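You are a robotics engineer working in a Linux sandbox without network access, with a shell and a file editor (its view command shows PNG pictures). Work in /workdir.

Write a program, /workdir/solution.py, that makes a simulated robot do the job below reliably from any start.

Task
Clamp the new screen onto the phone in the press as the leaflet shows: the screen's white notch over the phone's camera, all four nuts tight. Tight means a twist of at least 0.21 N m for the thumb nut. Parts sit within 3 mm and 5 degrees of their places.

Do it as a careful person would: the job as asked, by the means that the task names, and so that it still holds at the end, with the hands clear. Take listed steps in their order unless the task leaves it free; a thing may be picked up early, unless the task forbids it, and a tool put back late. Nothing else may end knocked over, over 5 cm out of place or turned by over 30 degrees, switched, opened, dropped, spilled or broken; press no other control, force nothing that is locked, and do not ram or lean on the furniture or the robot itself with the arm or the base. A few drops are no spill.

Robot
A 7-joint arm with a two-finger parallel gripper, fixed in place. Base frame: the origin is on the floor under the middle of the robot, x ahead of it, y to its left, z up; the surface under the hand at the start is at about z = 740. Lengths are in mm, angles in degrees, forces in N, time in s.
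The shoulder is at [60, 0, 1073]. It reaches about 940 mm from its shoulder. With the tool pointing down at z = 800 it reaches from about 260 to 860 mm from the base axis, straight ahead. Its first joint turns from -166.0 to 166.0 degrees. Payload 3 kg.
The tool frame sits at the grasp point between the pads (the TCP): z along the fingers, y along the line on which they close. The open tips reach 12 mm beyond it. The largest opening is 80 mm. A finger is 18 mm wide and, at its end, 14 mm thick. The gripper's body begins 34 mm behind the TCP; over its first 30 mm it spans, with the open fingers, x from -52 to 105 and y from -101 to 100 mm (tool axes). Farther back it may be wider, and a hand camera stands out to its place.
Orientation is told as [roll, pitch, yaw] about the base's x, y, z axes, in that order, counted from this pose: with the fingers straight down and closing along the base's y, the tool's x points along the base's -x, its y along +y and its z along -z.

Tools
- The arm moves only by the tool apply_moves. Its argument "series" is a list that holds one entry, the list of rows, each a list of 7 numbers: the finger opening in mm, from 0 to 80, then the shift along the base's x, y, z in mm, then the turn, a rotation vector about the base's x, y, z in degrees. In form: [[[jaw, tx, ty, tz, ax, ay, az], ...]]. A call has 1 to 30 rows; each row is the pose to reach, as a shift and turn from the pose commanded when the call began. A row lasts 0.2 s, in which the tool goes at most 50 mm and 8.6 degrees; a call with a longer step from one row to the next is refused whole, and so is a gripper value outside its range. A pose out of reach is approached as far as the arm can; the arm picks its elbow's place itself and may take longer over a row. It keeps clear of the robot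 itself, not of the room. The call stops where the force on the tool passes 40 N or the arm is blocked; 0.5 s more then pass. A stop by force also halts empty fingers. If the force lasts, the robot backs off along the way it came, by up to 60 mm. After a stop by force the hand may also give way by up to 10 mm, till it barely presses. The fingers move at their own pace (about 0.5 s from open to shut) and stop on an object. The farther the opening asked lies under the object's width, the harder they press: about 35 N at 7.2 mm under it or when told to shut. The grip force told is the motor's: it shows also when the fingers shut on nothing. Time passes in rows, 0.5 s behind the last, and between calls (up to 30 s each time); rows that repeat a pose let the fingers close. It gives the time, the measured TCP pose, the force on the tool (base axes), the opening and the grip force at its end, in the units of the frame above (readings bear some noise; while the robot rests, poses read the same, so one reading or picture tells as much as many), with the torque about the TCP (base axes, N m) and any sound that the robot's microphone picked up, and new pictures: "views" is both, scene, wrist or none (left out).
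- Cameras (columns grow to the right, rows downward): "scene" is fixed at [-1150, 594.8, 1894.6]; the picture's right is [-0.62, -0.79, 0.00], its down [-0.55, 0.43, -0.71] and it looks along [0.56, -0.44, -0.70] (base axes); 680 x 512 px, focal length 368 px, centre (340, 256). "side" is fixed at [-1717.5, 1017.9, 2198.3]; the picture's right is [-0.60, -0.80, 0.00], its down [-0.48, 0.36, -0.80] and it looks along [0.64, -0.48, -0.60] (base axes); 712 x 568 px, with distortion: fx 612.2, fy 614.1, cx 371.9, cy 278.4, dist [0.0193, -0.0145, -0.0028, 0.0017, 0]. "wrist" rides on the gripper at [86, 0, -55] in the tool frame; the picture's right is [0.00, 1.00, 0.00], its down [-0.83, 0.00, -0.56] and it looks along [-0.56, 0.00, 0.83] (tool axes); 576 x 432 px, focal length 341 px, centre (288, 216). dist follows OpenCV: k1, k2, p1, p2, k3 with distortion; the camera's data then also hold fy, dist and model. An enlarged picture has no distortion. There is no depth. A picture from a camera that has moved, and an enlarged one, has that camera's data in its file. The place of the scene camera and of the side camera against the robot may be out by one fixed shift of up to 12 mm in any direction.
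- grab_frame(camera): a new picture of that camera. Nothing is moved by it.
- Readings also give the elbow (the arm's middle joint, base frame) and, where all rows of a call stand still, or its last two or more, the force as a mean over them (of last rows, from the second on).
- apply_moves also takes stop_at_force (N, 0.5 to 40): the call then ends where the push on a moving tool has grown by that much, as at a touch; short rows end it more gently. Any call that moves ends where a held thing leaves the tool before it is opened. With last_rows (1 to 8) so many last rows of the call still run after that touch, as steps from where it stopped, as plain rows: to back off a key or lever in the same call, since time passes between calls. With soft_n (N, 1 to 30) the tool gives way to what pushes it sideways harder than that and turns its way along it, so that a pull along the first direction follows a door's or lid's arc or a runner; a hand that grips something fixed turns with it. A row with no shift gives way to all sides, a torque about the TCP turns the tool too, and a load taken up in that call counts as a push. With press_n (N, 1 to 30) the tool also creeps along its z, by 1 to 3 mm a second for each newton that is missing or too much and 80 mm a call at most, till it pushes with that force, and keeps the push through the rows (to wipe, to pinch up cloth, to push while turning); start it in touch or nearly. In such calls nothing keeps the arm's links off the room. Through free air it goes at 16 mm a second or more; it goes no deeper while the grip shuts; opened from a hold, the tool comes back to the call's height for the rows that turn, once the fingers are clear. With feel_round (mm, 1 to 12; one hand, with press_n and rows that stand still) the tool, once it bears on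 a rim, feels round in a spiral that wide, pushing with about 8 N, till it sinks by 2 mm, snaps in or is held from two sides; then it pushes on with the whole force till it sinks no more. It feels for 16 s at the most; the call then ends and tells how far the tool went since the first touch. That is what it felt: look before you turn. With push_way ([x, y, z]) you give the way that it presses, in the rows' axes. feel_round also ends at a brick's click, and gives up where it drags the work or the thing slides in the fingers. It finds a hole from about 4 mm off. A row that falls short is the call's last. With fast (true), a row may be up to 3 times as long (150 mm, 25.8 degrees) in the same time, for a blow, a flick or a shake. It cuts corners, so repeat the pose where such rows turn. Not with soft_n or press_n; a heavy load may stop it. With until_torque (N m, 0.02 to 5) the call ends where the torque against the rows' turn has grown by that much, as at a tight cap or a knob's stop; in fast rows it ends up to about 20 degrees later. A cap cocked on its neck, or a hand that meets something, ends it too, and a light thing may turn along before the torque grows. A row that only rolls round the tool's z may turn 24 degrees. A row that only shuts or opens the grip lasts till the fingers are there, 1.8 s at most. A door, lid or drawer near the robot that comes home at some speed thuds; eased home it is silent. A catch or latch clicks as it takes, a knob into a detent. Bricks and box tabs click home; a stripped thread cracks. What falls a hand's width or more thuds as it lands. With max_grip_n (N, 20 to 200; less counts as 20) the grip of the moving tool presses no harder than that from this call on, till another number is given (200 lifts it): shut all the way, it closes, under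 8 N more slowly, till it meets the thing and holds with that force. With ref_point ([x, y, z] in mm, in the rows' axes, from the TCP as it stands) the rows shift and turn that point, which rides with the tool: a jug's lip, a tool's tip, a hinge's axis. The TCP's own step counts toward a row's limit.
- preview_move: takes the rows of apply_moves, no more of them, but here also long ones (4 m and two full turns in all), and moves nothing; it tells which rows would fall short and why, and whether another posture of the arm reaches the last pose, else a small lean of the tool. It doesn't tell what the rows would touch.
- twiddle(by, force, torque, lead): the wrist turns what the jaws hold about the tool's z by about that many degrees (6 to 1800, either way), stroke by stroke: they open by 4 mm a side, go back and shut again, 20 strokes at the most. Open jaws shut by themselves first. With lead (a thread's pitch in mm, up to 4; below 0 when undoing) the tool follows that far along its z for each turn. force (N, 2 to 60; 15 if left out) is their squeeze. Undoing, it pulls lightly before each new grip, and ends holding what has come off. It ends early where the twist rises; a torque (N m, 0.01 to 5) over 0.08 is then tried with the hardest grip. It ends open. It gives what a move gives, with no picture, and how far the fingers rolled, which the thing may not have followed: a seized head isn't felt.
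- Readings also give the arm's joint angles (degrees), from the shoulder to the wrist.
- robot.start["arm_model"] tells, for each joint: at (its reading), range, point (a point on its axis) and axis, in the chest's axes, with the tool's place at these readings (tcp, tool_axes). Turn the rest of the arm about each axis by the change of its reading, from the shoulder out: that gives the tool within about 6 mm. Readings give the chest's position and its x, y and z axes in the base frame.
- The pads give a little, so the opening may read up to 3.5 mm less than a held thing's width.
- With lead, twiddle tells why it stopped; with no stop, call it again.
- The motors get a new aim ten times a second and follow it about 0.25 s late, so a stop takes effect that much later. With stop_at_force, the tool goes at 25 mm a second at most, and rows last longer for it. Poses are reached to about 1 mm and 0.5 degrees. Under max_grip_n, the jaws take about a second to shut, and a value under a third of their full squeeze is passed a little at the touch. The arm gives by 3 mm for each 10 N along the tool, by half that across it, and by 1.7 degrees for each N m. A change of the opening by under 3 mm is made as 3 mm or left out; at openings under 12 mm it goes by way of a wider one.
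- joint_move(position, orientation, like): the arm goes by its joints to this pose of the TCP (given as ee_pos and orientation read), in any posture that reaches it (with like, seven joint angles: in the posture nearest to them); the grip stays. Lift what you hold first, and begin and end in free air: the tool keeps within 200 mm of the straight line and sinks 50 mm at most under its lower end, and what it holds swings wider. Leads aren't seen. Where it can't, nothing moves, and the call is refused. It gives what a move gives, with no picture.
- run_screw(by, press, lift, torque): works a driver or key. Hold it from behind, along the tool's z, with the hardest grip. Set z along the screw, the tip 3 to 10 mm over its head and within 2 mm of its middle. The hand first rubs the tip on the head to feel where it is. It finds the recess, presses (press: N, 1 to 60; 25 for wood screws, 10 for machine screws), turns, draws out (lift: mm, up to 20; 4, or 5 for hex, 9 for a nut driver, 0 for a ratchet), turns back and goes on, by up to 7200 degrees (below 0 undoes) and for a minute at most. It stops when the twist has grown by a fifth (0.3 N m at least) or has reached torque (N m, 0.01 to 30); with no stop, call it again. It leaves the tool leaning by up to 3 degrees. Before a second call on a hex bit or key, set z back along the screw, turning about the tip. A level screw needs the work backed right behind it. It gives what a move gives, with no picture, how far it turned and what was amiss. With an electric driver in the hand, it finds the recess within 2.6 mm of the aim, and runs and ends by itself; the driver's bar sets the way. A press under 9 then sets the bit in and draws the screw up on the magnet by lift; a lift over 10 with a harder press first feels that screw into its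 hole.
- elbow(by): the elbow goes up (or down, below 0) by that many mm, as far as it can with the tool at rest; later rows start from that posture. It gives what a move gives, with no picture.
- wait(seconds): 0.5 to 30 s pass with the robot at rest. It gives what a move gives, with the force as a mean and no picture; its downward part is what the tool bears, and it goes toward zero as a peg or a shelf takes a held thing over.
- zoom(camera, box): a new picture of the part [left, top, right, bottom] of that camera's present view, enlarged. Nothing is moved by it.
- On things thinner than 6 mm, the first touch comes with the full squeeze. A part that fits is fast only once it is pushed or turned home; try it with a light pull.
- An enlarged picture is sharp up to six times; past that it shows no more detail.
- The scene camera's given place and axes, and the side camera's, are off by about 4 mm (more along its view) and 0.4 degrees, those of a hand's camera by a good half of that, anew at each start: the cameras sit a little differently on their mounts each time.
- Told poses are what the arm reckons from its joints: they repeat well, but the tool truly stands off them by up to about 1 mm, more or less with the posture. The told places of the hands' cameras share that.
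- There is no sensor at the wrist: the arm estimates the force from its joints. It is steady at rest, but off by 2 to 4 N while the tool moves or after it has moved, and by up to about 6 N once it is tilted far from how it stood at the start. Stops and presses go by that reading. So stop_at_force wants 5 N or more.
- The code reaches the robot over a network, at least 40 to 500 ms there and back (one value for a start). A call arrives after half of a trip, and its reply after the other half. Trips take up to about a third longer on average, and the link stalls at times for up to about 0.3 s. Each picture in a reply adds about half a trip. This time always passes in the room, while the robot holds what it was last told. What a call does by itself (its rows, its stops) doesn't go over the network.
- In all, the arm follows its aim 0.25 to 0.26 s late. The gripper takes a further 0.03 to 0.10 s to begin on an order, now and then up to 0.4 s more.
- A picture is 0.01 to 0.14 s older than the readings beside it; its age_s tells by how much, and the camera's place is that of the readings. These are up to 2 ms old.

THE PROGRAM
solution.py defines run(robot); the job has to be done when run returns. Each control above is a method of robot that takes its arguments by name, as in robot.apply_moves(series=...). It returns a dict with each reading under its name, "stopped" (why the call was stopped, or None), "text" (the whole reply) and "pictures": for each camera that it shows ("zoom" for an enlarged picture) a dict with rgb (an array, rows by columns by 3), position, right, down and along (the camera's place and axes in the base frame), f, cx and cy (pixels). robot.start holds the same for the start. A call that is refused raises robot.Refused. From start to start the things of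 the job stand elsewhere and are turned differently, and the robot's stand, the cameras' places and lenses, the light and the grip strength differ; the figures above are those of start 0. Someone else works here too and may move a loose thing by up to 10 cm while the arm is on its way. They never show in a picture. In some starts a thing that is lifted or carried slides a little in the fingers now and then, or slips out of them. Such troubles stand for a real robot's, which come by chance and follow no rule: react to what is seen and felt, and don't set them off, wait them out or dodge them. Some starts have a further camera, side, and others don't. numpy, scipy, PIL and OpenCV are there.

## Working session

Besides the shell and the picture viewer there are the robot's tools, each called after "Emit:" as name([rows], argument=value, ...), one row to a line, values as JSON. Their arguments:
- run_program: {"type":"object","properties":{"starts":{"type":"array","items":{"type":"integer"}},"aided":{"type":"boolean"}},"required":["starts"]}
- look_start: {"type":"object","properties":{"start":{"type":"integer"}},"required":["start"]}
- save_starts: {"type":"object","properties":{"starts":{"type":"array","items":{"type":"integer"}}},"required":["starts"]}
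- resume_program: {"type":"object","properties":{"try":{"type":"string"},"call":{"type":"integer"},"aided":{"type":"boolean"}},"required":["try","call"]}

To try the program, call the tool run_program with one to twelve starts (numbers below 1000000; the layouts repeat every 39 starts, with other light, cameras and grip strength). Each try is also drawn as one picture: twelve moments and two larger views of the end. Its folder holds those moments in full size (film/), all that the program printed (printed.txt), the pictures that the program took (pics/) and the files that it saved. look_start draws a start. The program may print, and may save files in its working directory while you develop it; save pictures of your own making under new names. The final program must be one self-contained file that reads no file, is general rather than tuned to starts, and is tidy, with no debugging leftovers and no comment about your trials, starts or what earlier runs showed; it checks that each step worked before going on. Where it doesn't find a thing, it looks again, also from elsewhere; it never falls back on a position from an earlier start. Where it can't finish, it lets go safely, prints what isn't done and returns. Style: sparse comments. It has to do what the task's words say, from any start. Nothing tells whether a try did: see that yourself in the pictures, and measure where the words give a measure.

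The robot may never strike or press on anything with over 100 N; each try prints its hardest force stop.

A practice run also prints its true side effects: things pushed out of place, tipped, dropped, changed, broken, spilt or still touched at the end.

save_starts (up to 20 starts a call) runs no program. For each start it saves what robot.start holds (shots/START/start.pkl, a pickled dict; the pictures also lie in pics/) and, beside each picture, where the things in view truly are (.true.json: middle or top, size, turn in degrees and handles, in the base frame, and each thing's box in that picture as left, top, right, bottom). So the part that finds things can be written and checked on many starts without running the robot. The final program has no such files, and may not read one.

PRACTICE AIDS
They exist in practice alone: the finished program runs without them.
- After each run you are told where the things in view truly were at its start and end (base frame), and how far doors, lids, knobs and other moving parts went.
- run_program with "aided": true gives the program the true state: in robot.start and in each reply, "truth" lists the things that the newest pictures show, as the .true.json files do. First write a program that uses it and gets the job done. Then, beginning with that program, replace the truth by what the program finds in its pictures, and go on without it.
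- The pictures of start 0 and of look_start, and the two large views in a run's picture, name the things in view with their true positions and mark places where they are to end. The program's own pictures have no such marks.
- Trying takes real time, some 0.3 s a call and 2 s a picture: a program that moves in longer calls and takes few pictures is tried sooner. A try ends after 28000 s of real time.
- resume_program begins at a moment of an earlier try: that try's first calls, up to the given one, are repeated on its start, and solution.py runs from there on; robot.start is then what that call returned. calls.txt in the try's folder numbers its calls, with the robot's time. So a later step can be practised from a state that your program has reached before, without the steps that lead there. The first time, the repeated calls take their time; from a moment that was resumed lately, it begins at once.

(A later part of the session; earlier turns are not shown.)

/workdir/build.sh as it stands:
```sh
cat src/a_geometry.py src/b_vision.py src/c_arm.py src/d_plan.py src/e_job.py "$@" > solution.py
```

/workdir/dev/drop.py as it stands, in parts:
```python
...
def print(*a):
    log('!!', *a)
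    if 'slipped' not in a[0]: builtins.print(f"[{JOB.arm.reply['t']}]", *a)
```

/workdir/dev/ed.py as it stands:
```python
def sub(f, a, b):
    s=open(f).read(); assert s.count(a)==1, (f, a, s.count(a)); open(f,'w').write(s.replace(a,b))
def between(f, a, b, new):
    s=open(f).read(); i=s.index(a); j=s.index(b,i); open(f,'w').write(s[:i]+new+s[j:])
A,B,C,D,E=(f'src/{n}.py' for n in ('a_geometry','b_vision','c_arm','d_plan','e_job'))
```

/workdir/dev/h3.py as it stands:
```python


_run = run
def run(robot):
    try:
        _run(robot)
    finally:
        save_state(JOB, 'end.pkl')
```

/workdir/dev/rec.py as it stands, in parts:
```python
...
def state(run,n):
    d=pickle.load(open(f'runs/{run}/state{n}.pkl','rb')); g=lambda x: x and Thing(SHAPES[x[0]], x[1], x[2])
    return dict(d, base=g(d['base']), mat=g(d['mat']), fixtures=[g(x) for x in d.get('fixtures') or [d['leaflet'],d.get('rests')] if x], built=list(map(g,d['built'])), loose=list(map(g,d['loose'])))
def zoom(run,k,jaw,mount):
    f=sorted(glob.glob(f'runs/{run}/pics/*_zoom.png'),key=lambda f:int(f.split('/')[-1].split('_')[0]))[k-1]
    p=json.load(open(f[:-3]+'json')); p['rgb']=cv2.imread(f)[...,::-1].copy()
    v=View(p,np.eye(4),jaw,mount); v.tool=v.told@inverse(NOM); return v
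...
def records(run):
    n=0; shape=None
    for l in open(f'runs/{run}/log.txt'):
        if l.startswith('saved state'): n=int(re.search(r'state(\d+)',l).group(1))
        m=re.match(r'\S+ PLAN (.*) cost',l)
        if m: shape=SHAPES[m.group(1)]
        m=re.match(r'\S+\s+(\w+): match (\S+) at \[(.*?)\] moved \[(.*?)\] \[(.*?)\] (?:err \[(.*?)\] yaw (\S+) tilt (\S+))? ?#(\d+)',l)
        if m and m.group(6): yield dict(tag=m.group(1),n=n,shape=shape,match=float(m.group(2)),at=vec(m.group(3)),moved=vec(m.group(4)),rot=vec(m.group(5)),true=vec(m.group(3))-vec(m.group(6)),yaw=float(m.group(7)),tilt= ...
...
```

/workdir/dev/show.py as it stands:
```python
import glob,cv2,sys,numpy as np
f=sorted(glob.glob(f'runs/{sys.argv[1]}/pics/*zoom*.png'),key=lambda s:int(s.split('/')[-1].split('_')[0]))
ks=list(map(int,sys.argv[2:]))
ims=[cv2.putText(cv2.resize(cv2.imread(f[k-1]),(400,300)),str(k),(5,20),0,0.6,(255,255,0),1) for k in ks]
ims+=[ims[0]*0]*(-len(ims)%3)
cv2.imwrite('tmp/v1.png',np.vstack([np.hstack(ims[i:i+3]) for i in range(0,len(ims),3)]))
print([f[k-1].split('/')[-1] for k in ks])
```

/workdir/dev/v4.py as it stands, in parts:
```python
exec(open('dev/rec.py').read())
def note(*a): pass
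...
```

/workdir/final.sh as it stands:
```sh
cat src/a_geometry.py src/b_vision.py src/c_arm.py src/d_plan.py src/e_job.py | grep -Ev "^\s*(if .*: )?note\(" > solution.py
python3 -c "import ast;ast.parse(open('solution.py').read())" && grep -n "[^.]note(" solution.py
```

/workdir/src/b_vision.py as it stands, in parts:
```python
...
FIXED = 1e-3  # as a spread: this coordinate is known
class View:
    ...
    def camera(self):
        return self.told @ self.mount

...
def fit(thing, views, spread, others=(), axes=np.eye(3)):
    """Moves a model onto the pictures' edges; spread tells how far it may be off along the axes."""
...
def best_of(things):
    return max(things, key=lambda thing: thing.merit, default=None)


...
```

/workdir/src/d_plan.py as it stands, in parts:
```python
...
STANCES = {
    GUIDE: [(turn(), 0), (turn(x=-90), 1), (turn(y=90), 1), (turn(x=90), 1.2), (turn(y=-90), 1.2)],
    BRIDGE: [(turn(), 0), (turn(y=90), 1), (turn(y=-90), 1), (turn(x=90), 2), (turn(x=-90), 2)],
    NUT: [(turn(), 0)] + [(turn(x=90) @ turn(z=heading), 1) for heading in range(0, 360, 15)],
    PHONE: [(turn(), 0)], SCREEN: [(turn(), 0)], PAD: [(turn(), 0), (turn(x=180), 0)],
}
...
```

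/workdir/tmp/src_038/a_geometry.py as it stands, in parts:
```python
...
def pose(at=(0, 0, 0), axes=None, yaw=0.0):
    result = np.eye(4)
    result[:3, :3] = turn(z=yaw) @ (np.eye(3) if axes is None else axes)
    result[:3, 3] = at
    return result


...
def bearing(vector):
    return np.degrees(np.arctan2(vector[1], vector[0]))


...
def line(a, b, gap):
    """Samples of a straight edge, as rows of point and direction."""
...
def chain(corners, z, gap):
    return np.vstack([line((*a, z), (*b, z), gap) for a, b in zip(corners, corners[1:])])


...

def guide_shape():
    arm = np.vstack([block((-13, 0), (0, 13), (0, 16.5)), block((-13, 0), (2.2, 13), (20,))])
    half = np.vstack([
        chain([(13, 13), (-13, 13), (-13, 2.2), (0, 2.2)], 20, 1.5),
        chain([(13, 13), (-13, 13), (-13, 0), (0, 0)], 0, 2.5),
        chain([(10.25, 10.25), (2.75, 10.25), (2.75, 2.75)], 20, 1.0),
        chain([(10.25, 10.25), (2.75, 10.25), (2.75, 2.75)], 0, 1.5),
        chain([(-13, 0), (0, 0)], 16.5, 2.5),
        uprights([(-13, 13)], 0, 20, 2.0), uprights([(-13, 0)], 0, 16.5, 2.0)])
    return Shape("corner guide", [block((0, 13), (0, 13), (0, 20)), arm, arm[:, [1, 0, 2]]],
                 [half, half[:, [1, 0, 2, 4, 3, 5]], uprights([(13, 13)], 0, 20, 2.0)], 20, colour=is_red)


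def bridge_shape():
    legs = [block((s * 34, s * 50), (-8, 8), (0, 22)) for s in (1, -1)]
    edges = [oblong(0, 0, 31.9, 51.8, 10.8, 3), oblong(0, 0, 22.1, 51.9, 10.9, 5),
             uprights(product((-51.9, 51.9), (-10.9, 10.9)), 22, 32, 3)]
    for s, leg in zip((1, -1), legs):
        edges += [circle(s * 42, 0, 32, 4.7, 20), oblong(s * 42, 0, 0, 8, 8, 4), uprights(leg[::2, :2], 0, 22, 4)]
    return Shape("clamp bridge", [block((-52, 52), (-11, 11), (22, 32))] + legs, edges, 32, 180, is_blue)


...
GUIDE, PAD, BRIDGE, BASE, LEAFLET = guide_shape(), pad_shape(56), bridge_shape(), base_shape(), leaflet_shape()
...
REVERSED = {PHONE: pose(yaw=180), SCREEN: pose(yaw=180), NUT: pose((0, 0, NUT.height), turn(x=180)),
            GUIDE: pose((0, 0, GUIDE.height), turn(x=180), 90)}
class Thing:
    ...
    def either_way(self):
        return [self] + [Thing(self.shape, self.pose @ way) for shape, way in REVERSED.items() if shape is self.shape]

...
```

View /workdir/tmp/v1.png

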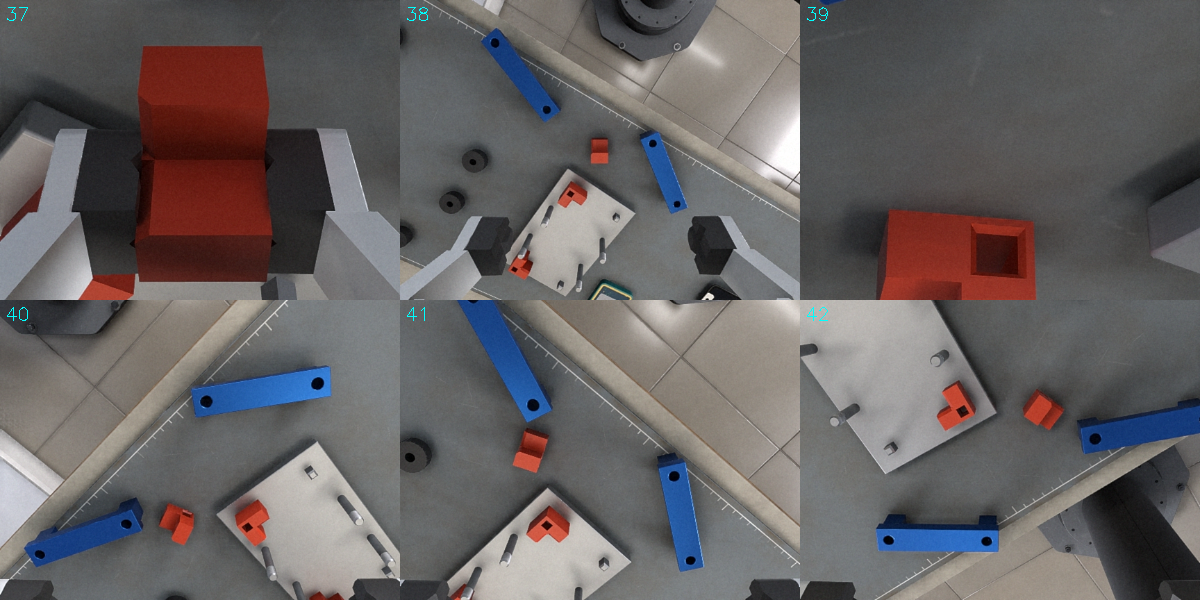

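```bash
cd /workdir && python3 dev/show.py 041_start212 14 15 16 18 21 22
```

```text
['238_zoom.png', '245_zoom.png', '255_zoom.png', '268_zoom.png', '290_zoom.png', '294_zoom.png']
```

View /workdir/tmp/v1.png

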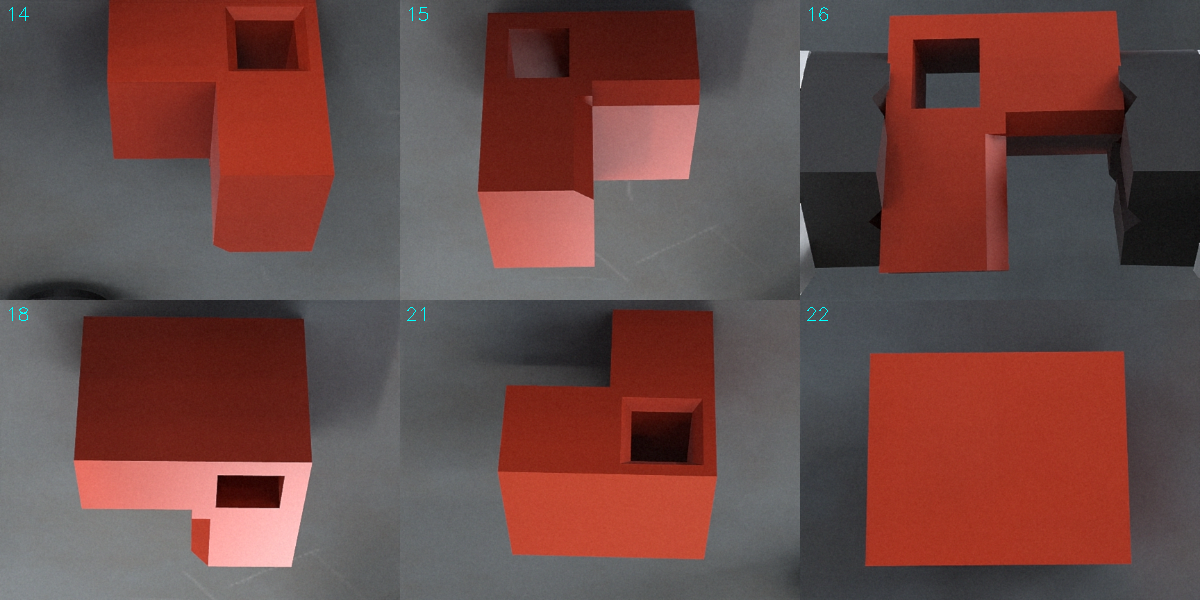

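```bash
cd /workdir && grep -l "guide\[[^]]*\][0-9.]*/1[78]" runs/03[0-7]*/log.txt | head; cat > dev/w1.py <<'E'
exec(open('dev/rec.py').read())
src=open('src/a_geometry.py').read()
i=src.index('def guide_shape'); j=src.index('def bridge_shape')
code=src[i:j].replace("chain([(10.25, 10.25), (2.75, 10.25), (2.75, 2.75)], 0, 1.5)","chain([(11.5, 11.5), (1.5, 11.5), (1.5, 1.5)], 0, 1.0)").replace("chain([(-13, 0), (0, 0)], 16.5, 2.5),","chain([(-13, 0), (0, 0)], 16.5, 2.5), line((-13, 0, 16.5), (-13, 2.2, 20), 1.0),")
exec(code); NEW=guide_shape(); R=REVERSED[GUIDE]
out={}
for run in [f.split('/')[1] for f in sorted(glob.glob('runs/03[57]_*'))]:
    mount=state(run,0)['mount']
    for r in records(run):
        if r['tag'] not in('hover','check') or r['shape'] is not GUIDE or r['tilt']>1: continue
        for tag,k in ((r['tag'],r['k']),)+((('far',r['k']-1),) if r['tag']=='hover' else ()):
            v=zoom(run,k,80 if tag=='far' else 40,mount); row=[]
            for sh in (GUIDE,NEW):
                P=pose(r['at'],yaw=r['yaw'])@pose(-GUIDE.middle)
                row+=[fit(Thing(sh,P@w),[v],(3,3,.15,FIXED,FIXED,4)).match for w in (np.eye(4),R)]
            out.setdefault(tag,[]).append(row)
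for t,a in out.items():
    a=np.array(a); a=a[a[:,0]>.5]
    print(t,len(a),'mean',a.mean(0),'old diff pct',np.percentile(a[:,0]-a[:,1],[0,5,25,50]),'new',np.percentile(a[:,2]-a[:,3],[0,5,25,50]), 'min',a.min(0))
E
python3 dev/w1.py
```

```text
runs/030_start11/log.txt
runs/030_start12/log.txt
runs/030_start8/log.txt
runs/031_start11/log.txt
runs/031_start12/log.txt
runs/031_start8/log.txt
runs/034_start14/log.txt
runs/034_start17/log.txt
runs/034_start20/log.txt
runs/034_start21/log.txt
hover 65 mean [0.95 0.86 0.94 0.58] old diff pct [0.01 0.04 0.07 0.09] new [0.28 0.3  0.32 0.34] min [0.89 0.79 0.88 0.5 ]
far 65 mean [0.92 0.91 0.92 0.72] old diff pct [-0.08 -0.06 -0.01  0.01] new [0.08 0.11 0.13 0.2 ] min [0.81 0.76 0.79 0.54]
check 64 mean [0.95 0.86 0.95 0.58] old diff pct [0.01 0.04 0.06 0.09] new [0.26 0.31 0.33 0.35] min [0.9  0.79 0.88 0.46]
```

```bash
cd /workdir && python3 - <<'E'
exec(open('dev/ed.py').read())
sub(A,"chain([(10.25, 10.25), (2.75, 10.25), (2.75, 2.75)], 0, 1.5)","chain([(11.5, 11.5), (1.5, 11.5), (1.5, 1.5)], 0, 1.0)")
sub(A,"chain([(-13, 0), (0, 0)], 16.5, 2.5),","chain([(-13, 0), (0, 0)], 16.5, 2.5), line((-13, 0, 16.5), (-13, 2.2, 20), 1.0),")
E
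cat > dev/w2.py <<'E'
exec(open('dev/rec.py').read())
# side-lying guides: search all side poses at the logged place, print best match for top-toward-camera / away
for run in ('041_start212','038_start215','038_start212','040_start215'):
    mount=state(run,2)['mount']; n=0
    for r in records(run):
        if r['tag']!='hover' or r['shape'] is not GUIDE or r['tilt']<80 or r['match']<.7: continue
        n+=1
        if n>7: break
        v=zoom(run,r['k'],36,mount); res=[]
        for axes,_ in STANCES[GUIDE][1:]:
            for yaw in range(0,360,20):
                t=Thing(GUIDE,pose(r['at'],axes,yaw)@pose(-GUIDE.middle))
                res.append(fit(t,[v],(1.5,1.5,1,1,1,6)))
        b=best_of(res); o=fit(b.either_way()[1],[v],(2,2,2,3,3,3)); b=fit(b,[v],(2,2,2,3,3,3))
        print(run,r['k'],'%.2f %.2f'%(b.match,o.match),'top faces camera %.2f'%(-b.pose[:3,2]@v.camera[:3,2]), 'top bearing',round(bearing(b.pose[:3,2])),'true yaw',r['yaw'])
E
python3 dev/w2.py
```

```text
041_start212 4 0.88 0.88 top faces camera 0.04 top bearing 6 true yaw 129.0
041_start212 11 0.89 0.89 top faces camera -0.08 top bearing -67 true yaw 15.0
041_start212 14 0.98 0.73 top faces camera -0.85 top bearing -90 true yaw -12.0
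041_start212 15 0.94 0.60 top faces camera 0.86 top bearing -90 true yaw -12.0
041_start212 21 0.95 0.68 top faces camera -0.87 top bearing 0 true yaw 90.0
041_start212 22 0.88 0.83 top faces camera -0.28 top bearing -179 true yaw 90.0
038_start215 17 0.95 0.68 top faces camera 0.87 top bearing 47 true yaw 131.0
038_start215 39 0.90 0.89 top faces camera 0.06 top bearing -169 true yaw -83.0
038_start215 40 0.91 0.89 top faces camera 0.06 top bearing -169 true yaw -83.0
038_start215 43 0.87 0.65 top faces camera -0.85 top bearing 165 true yaw -108.0
038_start215 44 0.98 0.95 top faces camera -0.06 top bearing 163 true yaw -108.0
038_start215 47 0.96 0.93 top faces camera -0.07 top bearing 161 true yaw -128.0
038_start215 50 0.91 0.91 top faces camera -0.06 top bearing 161 true yaw -108.0
038_start212 36 0.92 0.91 top faces camera -0.06 top bearing 10 true yaw 129.0
038_start212 43 0.89 0.85 top faces camera 0.06 top bearing 113 true yaw 15.0
038_start212 44 0.89 0.83 top faces camera 0.07 top bearing -70 true yaw 15.0
038_start212 45 0.93 0.90 top faces camera -0.07 top bearing -67 true yaw 15.0
040_start215 4 0.89 0.90 top faces camera 0.06 top bearing -169 true yaw -83.0
040_start215 7 0.92 0.62 top faces camera 0.87 top bearing 165 true yaw -109.0
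```

```bash
cd /workdir && sh build.sh dev/hooks.py dev/h3.py dev/drop.py
```

```text
(no output)
```

Emit:
run_program(starts=[234,237,240,243,246,249,252,255], aided=true)

```text
start 234: the program ran to its end; ended at 756 s after 383 calls; force stops 0; side effects: sp guide3 on the floor; picture: runs/042_start234/film.png
truly, at the start (base frame, mm): press base middle [291.0, 439.0, 773.0], turned -151.0 degrees; corner guide middle [30.0, 546.0, 756.0], turned 138.0 degrees; corner guide middle [59.0, 614.0, 756.0], turned -9.0 degrees; corner guide middle [115.0, 663.0, 756.0], turned 156.0 degrees; corner guide middle [-16.0, 508.0, 753.0], turned 1.0 degrees; screenless phone middle [238.0, 689.0, 750.0], turned -50.0 degrees; new screen middle [166.0, 583.0, 755.0], turned -45.0 degrees; rubber press pad middle [626.0, 260.0, 751.0], turned -156.0 degrees; clamp bridge middle [396.0, 337.0, 762.0], turned 130.0 degrees; clamp bridge middle [514.0, 21.0, 759.0], turned -96.0 degrees; thumb nut middle [540.0, 123.0, 753.0], turned 91.0 degrees; thumb nut middle [407.0, 189.0, 753.0], turned 40.0 degrees; thumb nut middle [670.0, 187.0, 753.0], turned 55.0 degrees; thumb nut middle [470.0, 288.0, 753.0], turned -86.0 degrees
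truly, at the end (base frame, mm): press base middle [291.0, 439.0, 773.0], turned -151.0 degrees; corner guide middle [330.0, 494.0, 768.0], turned 29.0 degrees; corner guide middle [357.0, 444.0, 768.0], turned -61.0 degrees; corner guide middle [252.0, 384.0, 768.0], turned -151.0 degrees; corner guide middle [-650.0, 536.0, 10.0], turned -109.0 degrees; screenless phone middle [238.0, 689.0, 750.0], turned -50.0 degrees; new screen middle [166.0, 583.0, 755.0], turned -45.0 degrees; rubber press pad middle [626.0, 259.0, 751.0], turned -156.0 degrees; clamp bridge middle [396.0, 337.0, 762.0], turned 130.0 degrees; clamp bridge middle [515.0, 21.0, 759.0], turned -96.0 degrees; thumb nut middle [540.0, 123.0, 753.0], turned 91.0 degrees; thumb nut middle [407.0, 189.0, 753.0], turned 40.0 degrees; thumb nut middle [670.0, 187.0, 753.0], turned 55.0 degrees; thumb nut middle [470.0, 288.0, 753.0], turned -86.0 degrees
[742.2] RESULT corner guide STUCK: no corner guide was found
[742.2] Stopped: no corner guide was found.
[755.5] Not done: 1 x corner guide to put in, 1 x phone to put in, 1 x screen to put in, 1 x press pad to put in, 2 x clamp bridge to put in, 4 x thumb nut to put in, 4 x thumb nut to tighten.

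start 237: the program ran to its end; ended at 1767 s after 728 calls; force stops 0; side effects: none; picture: runs/042_start237/film.png
truly, at the start (base frame, mm): press base middle [469.0, 23.0, 773.0], turned -89.0 degrees; corner guide middle [310.0, 310.0, 756.0], turned -65.0 degrees; corner guide middle [405.0, 404.0, 756.0], turned -175.0 degrees; corner guide middle [441.0, 484.0, 756.0], turned 85.0 degrees; corner guide middle [350.0, 159.0, 756.0], turned -16.0 degrees; screenless phone middle [597.0, 75.0, 750.0], turned -84.0 degrees; new screen middle [480.0, 278.0, 755.0], turned -90.0 degrees; rubber press pad middle [367.0, -160.0, 751.0], turned -110.0 degrees; clamp bridge middle [322.0, -30.0, 762.0], turned -23.0 degrees; clamp bridge middle [503.0, -196.0, 762.0], turned 4.0 degrees; thumb nut middle [415.0, -337.0, 753.0], turned -90.0 degrees; thumb nut middle [550.0, -271.0, 753.0], turned 36.0 degrees; thumb nut middle [575.0, -323.0, 753.0], turned -10.0 degrees; thumb nut middle [389.0, -260.0, 753.0], turned -68.0 degrees; grey work mat middle [481.0, 63.0, 747.0], turned -90.0 degrees
truly, at the end (base frame, mm): press base middle [469.0, 23.0, 773.0], turned -89.0 degrees; corner guide middle [497.0, 84.0, 768.0], turned 1.0 degrees; corner guide middle [499.0, -37.0, 768.0], turned -89.0 degrees; corner guide middle [439.0, 83.0, 768.0], turned 91.0 degrees; corner guide middle [441.0, -38.0, 768.0], turned -179.0 degrees; screenless phone middle [571.0, 49.0, 750.0], turned -85.0 degrees; new screen middle [480.0, 278.0, 755.0], turned -90.0 degrees; rubber press pad middle [367.0, -160.0, 751.0], turned -110.0 degrees; clamp bridge middle [322.0, -30.0, 762.0], turned -23.0 degrees; clamp bridge middle [503.0, -196.0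, 762.0], turned 4.0 degrees; thumb nut middle [415.0, -337.0, 753.0], turned -90.0 degrees; thumb nut middle [550.0, -271.0, 753.0], turned 36.0 degrees; thumb nut middle [575.0, -323.0, 753.0], turned -10.0 degrees; thumb nut middle [389.0, -260.0, 753.0], turned -68.0 degrees; screen press leaflet middle [803.0, 110.0, 873.0], turned -93.0 degrees; grey work mat middle [481.0, 63.0, 747.0], turned -90.0 degrees
[136.9] Trying again: the corner guide was not seen where it had been.
[1007.8] Trying again: the phone was not seen where it had been.
[1565.8] Trying again: the phone was not seen where it had been.
[1761.7] Trying again: the phone was not seen where it had been.
[1761.7] RESULT phone STUCK: the phone could not be put in its place
[1761.7] Stopped: the phone could not be put in its place.
[1766.9] Not done: 1 x phone to put in, 1 x screen to put in, 1 x press pad to put in, 2 x clamp bridge to put in, 4 x thumb nut to put in, 4 x thumb nut to tighten.

start 240: the program ran to its end; ended at 1637 s after 790 calls; force stops 0; side effects: none; picture: runs/042_start240/film.png
truly, at the start (base frame, mm): press base middle [367.0, 563.0, 773.0], turned 117.0 degrees; corner guide middle [106.0, 658.0, 756.0], turned 133.0 degrees; corner guide middle [150.0, 639.0, 756.0], turned 111.0 degrees; corner guide middle [184.0, 475.0, 756.0], turned 73.0 degrees; corner guide middle [164.0, 557.0, 756.0], turned -54.0 degrees; screenless phone middle [259.0, 792.0, 750.0], turned -48.0 degrees; new screen middle [216.0, 676.0, 755.0], turned -45.0 degrees; rubber press pad middle [649.0, 397.0, 751.0], turned -2.0 degrees; clamp bridge middle [420.0, 353.0, 762.0], turned 164.0 degrees; clamp bridge middle [558.0, 326.0, 762.0], turned 26.0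 degrees; thumb nut middle [445.0, 240.0, 753.0], turned -154.0 degrees; thumb nut middle [684.0, 280.0, 753.0], turned -77.0 degrees; thumb nut middle [568.0, 156.0, 753.0], turned -127.0 degrees; thumb nut middle [512.0, 265.0, 753.0], turned -57.0 degrees; grey work mat middle [367.0, 522.0, 747.0], turned -45.0 degrees
truly, at the end (base frame, mm): press base middle [367.0, 563.0, 773.0], turned 117.0 degrees; corner guide middle [420.0, 523.0, 768.0], turned -63.0 degrees; corner guide middle [314.0, 605.0, 768.0], turned 118.0 degrees; corner guide middle [369.0, 496.0, 768.0], turned -152.0 degrees; corner guide middle [365.0, 631.0, 768.0], turned 27.0 degrees; screenless phone middle [367.0, 564.0, 762.0], turned -63.0 degrees; new screen middle [367.0, 564.0, 768.0], turned -63.0 degrees; rubber press pad middle [367.0, 564.0, 774.0], turned 117.0 degrees; clamp bridge middle [379.0, 541.0, 774.0], turned 118.0 degrees; clamp bridge middle [355.0, 587.0, 774.0], turned -63.0 degrees; thumb nut middle [416.0, 559.0, 804.0], turned -80.0 degrees; thumb nut middle [393.0, 606.0, 804.0], turned -98.0 degrees; thumb nut middle [342.0, 521.0, 804.0], turned -41.0 degrees; thumb nut middle [318.0, 567.0, 804.0], turned 1.0 degrees; grey work mat middle [367.0, 522.0, 747.0], turned -45.0 degrees; screen press leaflet middle [559.0, 771.0, 873.0], turned -48.0 degrees
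[224.5] Trying again: the corner guide is not where it was.
[1266.2] Trying again: the thumb nut has moved in the fingers.
[1636.8] Not done: 4 x thumb nut to tighten.

start 243: the program ran to its end; ended at 1683 s after 864 calls; force stops 0; side effects: none; picture: runs/042_start243/film.png
truly, at the start (base frame, mm): press base middle [320.0, 585.0, 773.0], turned 15.0 degrees; corner guide middle [-100.0, 775.0, 753.0], turned -133.0 degrees; corner guide middle [-40.0, 811.0, 756.0], turned -178.0 degrees; corner guide middle [80.0, 501.0, 756.0], turned -5.0 degrees; corner guide middle [28.0, 746.0, 756.0], turned -21.0 degrees; screenless phone middle [190.0, 829.0, 750.0], turned -34.0 degrees; new screen middle [131.0, 689.0, 755.0], turned -45.0 degrees; rubber press pad middle [543.0, 467.0, 751.0], turned 121.0 degrees; clamp bridge middle [158.0, 462.0, 762.0], turned -9.0 degrees; clamp bridge middle [514.0, 327.0, 762.0], turned 22.0 degrees; thumb nut middle [368.0, 262.0, 753.0], turned 19.0 degrees; thumb nut middle [417.0, 397.0, 753.0], turned -27.0 degrees; thumb nut middle [562.0, 223.0, 753.0], turned -71.0 degrees; thumb nut middle [633.0, 312.0, 753.0], turned -4.0 degrees; grey work mat middle [283.0, 537.0, 747.0], turned -45.0 degrees
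truly, at the end (base frame, mm): press base middle [320.0, 585.0, 773.0], turned 15.0 degrees; corner guide middle [386.0, 573.0, 768.0], turned -76.0 degrees; corner guide middle [254.0, 597.0, 768.0], turned 105.0 degrees; corner guide middle [372.0, 628.0, 768.0], turned 13.0 degrees; corner guide middle [269.0, 542.0, 768.0], turned -166.0 degrees; screenless phone middle [320.0, 585.0, 762.0], turned -165.0 degrees; new screen middle [320.0, 586.0, 768.0], turned -165.0 degrees; rubber press pad middle [320.0, 586.0, 774.0], turned 15.0 degrees; clamp bridge middle [296.0, 578.0, 774.0], turned -166.0 degrees; clamp bridge middle [345.0, 591.0, 774.0], turned 15.0 degrees; thumb nut middle [356.0, 551.0, 804.0], turned 98.0 degrees; thumb nut middle [285.0, 619.0, 804.0], turned -13.0 degrees; thumb nut middle [335.0, 632.0, 804.0], turned 22.0 degrees; thumb nut middle [306.0, 538.0, 804.0], turned 114.0 degrees; grey work mat middle [283.0, 537.0, 747.0], turned -45.0 degrees; screen press leaflet middle [500.0, 786.0, 873.0], turned -39.0 degrees
[103.6] Trying again: the corner guide is not where it was.
[160.1] Trying again: the corner guide was not seen where it had been.
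[655.9] Trying again: the screen was not seen where it had been.
[746.6] Trying again: the screen is not where it was.
[1009.5] Trying again: the clamp bridge was not seen where it had been.
[1682.8] Not done: 4 x thumb nut to tighten.

start 246: the program ran to its end; ended at 1380 s after 737 calls; force stops 0; side effects: none; picture: runs/042_start246/film.png
truly, at the start (base frame, mm): press base middle [413.0, 513.0, 773.0], turned -164.0 degrees; corner guide middle [-31.0, 684.0, 756.0], turned 111.0 degrees; corner guide middle [155.0, 649.0, 756.0], turned 94.0 degrees; corner guide middle [237.0, 507.0, 756.0], turned -129.0 degrees; corner guide middle [141.0, 517.0, 756.0], turned -112.0 degrees; screenless phone middle [292.0, 762.0, 750.0], turned 60.0 degrees; new screen middle [237.0, 654.0, 755.0], turned -45.0 degrees; rubber press pad middle [687.0, 404.0, 751.0], turned 44.0 degrees; clamp bridge middle [387.0, 332.0, 762.0], turned 37.0 degrees; clamp bridge middle [641.0, 188.0, 759.0], turned 40.0 degrees; thumb nut middle [445.0, 255.0, 753.0], turned 69.0 degrees; thumb nut middle [677.0, 274.0, 753.0], turned -35.0 degrees; thumb nut middle [626.0, 317.0, 753.0], turned 79.0 degrees; thumb nut middle [699.0, 226.0, 753.0], turned -137.0 degrees; grey work mat middle [389.0, 502.0, 747.0], turned -45.0 degrees
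truly, at the end (base frame, mm): press base middle [413.0, 513.0, 773.0], turned -163.0 degrees; corner guide middle [463.0, 558.0, 768.0], turned 16.0 degrees; corner guide middle [346.0, 523.0, 768.0], turned 107.0 degrees; corner guide middle [479.0, 503.0, 768.0], turned -73.0 degrees; corner guide middle [363.0, 468.0, 768.0], turned -163.0 degrees; screenless phone middle [412.0, 512.0, 762.0], turned 16.0 degrees; new screen middle [414.0, 513.0, 768.0], turned 16.0 degrees; rubber press pad middle [413.0, 514.0, 774.0], turned 17.0 degrees; clamp bridge middle [388.0, 506.0, 774.0], turned -164.0 degrees; clamp bridge middle [438.0, 521.0, 774.0], turned 17.0 degrees; thumb nut middle [450.0, 480.0, 804.0], turned 112.0 degrees; thumb nut middle [400.0, 465.0, 804.0], turned 172.0 degrees; thumb nut middle [426.0, 560.0, 804.0], turned 140.0 degrees; thumb nut middle [376.0, 546.0, 804.0], turned -20.0 degrees; grey work mat middle [389.0, 502.0, 747.0], turned -45.0 degrees; screen press leaflet middle [561.0, 771.0, 873.0], turned -46.0 degrees
[1210.2] Trying again: the thumb nut is not where it was.
[1380.1] Not done: 4 x thumb nut to tighten.

start 249: the program ran to its end; ended at 2482 s after 1074 calls; force stops 1, the hardest at 40 N; side effects: none; picture: runs/042_start249/film.png
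truly, at the start (base frame, mm): press base middle [600.0, 79.0, 773.0], turned 79.0 degrees; corner guide middle [480.0, 102.0, 756.0], turned -180.0 degrees; corner guide middle [485.0, 232.0, 756.0], turned -27.0 degrees; corner guide middle [451.0, 525.0, 755.0], turned 154.0 degrees; corner guide middle [651.0, 511.0, 756.0], turned -25.0 degrees; screenless phone middle [753.0, 279.0, 750.0], turned -74.0 degrees; new screen middle [630.0, 345.0, 755.0], turned -90.0 degrees; rubber press pad middle [735.0, -85.0, 751.0], turned -93.0 degrees; clamp bridge middle [600.0, -45.0, 762.0], turned -86.0 degrees; clamp bridge middle [713.0, -256.0, 762.0], turned 42.0 degrees; thumb nut middle [548.0, -99.0, 753.0], turned 101.0 degrees; thumb nut middle [500.0, -265.0, 753.0], turned -5.0 degrees; thumb nut middle [617.0, -135.0, 753.0], turned -162.0 degrees; thumb nut middle [477.0, -195.0, 753.0], turned -45.0 degrees; grey work mat middle [630.0, 130.0, 747.0], turned -90.0 degrees
truly, at the end (base frame, mm): press base middle [600.0, 79.0, 773.0], turned 79.0 degrees; corner guide middle [639.0, 134.0, 768.0], turned -11.0 degrees; corner guide middle [617.0, 14.0, 768.0], turned -104.0 degrees; corner guide middle [561.0, 25.0, 768.0], turned 170.0 degrees; corner guide middle [583.0, 144.0, 768.0], turned 80.0 degrees; screenless phone middle [600.0, 79.0, 762.0], turned -100.0 degrees; new screen middle [600.0, 79.0, 768.0], turned -100.0 degrees; rubber press pad middle [663.0, 33.0, 768.0], turned -90.0 degrees; clamp bridge middle [599.0, -46.0, 762.0], turned -85.0 degrees; clamp bridge middle [713.0, -256.0, 762.0], turned 42.0 degrees; thumb nut middle [548.0, -99.0, 753.0], turned 101.0 degrees; thumb nut middle [500.0, -265.0, 753.0], turned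 -5.0 degrees; thumb nut middle [617.0, -135.0, 753.0], turned -162.0 degrees; thumb nut middle [477.0, -195.0, 753.0], turned -45.0 degrees; screen press leaflet middle [938.0, 38.0, 873.0], turned -92.0 degrees; grey work mat middle [630.0, 130.0, 747.0], turned -90.0 degrees
[141.4] Trying again: the corner guide was not seen where it had been.
[789.6] Trying again: the screen was not seen in its seat.
[904.1] Trying again: the press pad was not seen where it had been.
[1027.4] Trying again: the press pad was not seen where it had been.
[1153.6] Trying again: the press pad was not seen where it had been.
[1281.2] Trying again: the press pad was not seen where it had been.
[1404.8] Trying again: the press pad was not seen where it had been.
[1532.7] Trying again: the press pad was not seen where it had been.
[1654.8] Trying again: the press pad was not seen where it had been.
[1785.1] Trying again: the press pad was not seen where it had been.
[1931.6] Trying again: the press pad was not seen where it had been.
[2064.5] Trying again: the press pad was not seen where it had been.
[2193.2] Trying again: the press pad was not seen where it had been.
[2317.0] Trying again: the press pad was not seen where it had been.
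[2478.9] Trying again: the press pad was not seen where it had been.
[2478.9] RESULT press pad STUCK: the press pad could not be put in its place
[2478.9] Stopped: the press pad could not be put in its place.
[2481.8] Not done: 1 x press pad to put in, 2 x clamp bridge to put in, 4 x thumb nut to put in, 4 x thumb nut to tighten.

start 252: the program ran to its end; ended at 1438 s after 736 calls; force stops 1, the hardest at 40 N; side effects: none; picture: runs/042_start252/film.png
truly, at the start (base frame, mm): press base middle [389.0, 470.0, 773.0], turned 47.0 degrees; corner guide middle [85.0, 525.0, 756.0], turned 5.0 degrees; corner guide middle [182.0, 553.0, 756.0], turned 166.0 degrees; corner guide middle [101.0, 623.0, 756.0], turned 148.0 degrees; corner guide middle [63.0, 704.0, 756.0], turned 70.0 degrees; screenless phone middle [255.0, 704.0, 750.0], turned -67.0 degrees; new screen middle [202.0, 619.0, 755.0], turned -45.0 degrees; rubber press pad middle [569.0, 336.0, 751.0], turned -113.0 degrees; clamp bridge middle [404.0, 287.0, 762.0], turned 96.0 degrees; clamp bridge middle [458.0, 156.0, 762.0], turned 56.0 degrees; thumb nut middle [553.0, 202.0, 753.0], turned -168.0 degrees; thumb nut middle [644.0, 175.0, 753.0], turned 58.0 degrees; thumb nut middle [631.0, 255.0, 753.0], turned 179.0 degrees; thumb nut middle [696.0, 264.0, 753.0], turned 108.0 degrees; grey work mat middle [354.0, 467.0, 747.0], turned -45.0 degrees
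truly, at the end (base frame, mm): press base middle [389.0, 469.0, 773.0], turned 47.0 degrees; corner guide middle [451.0, 493.0, 768.0], turned -43.0 degrees; corner guide middle [326.0, 445.0, 768.0], turned 137.0 degrees; corner guide middle [368.0, 405.0, 768.0], turned -133.0 degrees; corner guide middle [409.0, 533.0, 768.0], turned 45.0 degrees; screenless phone middle [389.0, 469.0, 762.0], turned -133.0 degrees; new screen middle [389.0, 468.0, 768.0], turned -133.0 degrees; rubber press pad middle [388.0, 469.0, 774.0], turned -133.0 degrees; clamp bridge middle [371.0, 450.0, 774.0], turned -133.0 degrees; clamp bridge middle [407.0, 487.0, 774.0], turned -133.0 degrees; thumb nut middle [437.0, 459.0, 804.0], turned -3.0 degrees; thumb nut middle [340.0, 479.0, 804.0], turned 104.0 degrees; thumb nut middle [401.0, 421.0, 804.0], turned -155.0 degrees; thumb nut middle [376.0, 517.0, 804.0], turned -166.0 degrees; grey work mat middle [354.0, 467.0, 747.0], turned -45.0 degrees; screen press leaflet middle [590.0, 709.0, 873.0], turned -39.0 degrees
[518.9] Trying again: the fingers did not get hold of the screen.
[1437.5] Not done: 4 x thumb nut to tighten.

start 255: the program ran to its end; ended at 1661 s after 780 calls; force stops 0; side effects: none; picture: runs/042_start255/film.png
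truly, at the start (base frame, mm): press base middle [309.0, 449.0, 773.0], turned 165.0 degrees; corner guide middle [-39.0, 704.0, 756.0], turned 88.0 degrees; corner guide middle [-74.0, 567.0, 754.0], turned 36.0 degrees; corner guide middle [57.0, 719.0, 756.0], turned 126.0 degrees; corner guide middle [-92.0, 639.0, 756.0], turned -20.0 degrees; screenless phone middle [260.0, 666.0, 750.0], turned 163.0 degrees; new screen middle [135.0, 614.0, 755.0], turned -45.0 degrees; rubber press pad middle [616.0, 287.0, 751.0], turned 70.0 degrees; clamp bridge middle [120.0, 520.0, 762.0], turned -141.0 degrees; clamp bridge middle [350.0, 252.0, 762.0], turned -124.0 degrees; thumb nut middle [543.0, 358.0, 753.0], turned 45.0 degrees; thumb nut middle [581.0, 179.0, 753.0], turned -156.0 degrees; thumb nut middle [453.0, 84.0, 753.0], turned 36.0 degrees; thumb nut middle [407.0, 180.0, 753.0], turned 47.0 degrees; grey work mat middle [288.0, 462.0, 747.0], turned -45.0 degrees
truly, at the end (base frame, mm): press base middle [309.0, 449.0, 773.0], turned 165.0 degrees; corner guide middle [243.0, 438.0, 768.0], turned 166.0 degrees; corner guide middle [375.0, 461.0, 768.0], turned -14.0 degrees; corner guide middle [360.0, 405.0, 768.0], turned -105.0 degrees; corner guide middle [258.0, 493.0, 768.0], turned 76.0 degrees; screenless phone middle [309.0, 449.0, 762.0], turned 165.0 degrees; new screen middle [310.0, 448.0, 768.0], turned 165.0 degrees; rubber press pad middle [309.0, 449.0, 774.0], turned 164.0 degrees; clamp bridge middle [284.0, 456.0, 774.0], turned -14.0 degrees; clamp bridge middle [335.0, 443.0, 774.0], turned 165.0 degrees; thumb nut middle [295.0, 496.0, 804.0], turned -14.0 degrees; thumb nut middle [345.0, 483.0, 804.0], turned -2.0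 degrees; thumb nut middle [273.0, 415.0, 804.0], turned 154.0 degrees; thumb nut middle [323.0, 402.0, 804.0], turned 118.0 degrees; grey work mat middle [288.0, 462.0, 747.0], turned -45.0 degrees; screen press leaflet middle [481.0, 686.0, 873.0], turned -46.0 degrees
[333.2] Trying again: the corner guide is not where it was.
[433.7] Trying again: the corner guide was not seen where it had been.
[1072.0] Trying again: the clamp bridge is not where it was.
[1661.0] Not done: 4 x thumb nut to tighten.
```

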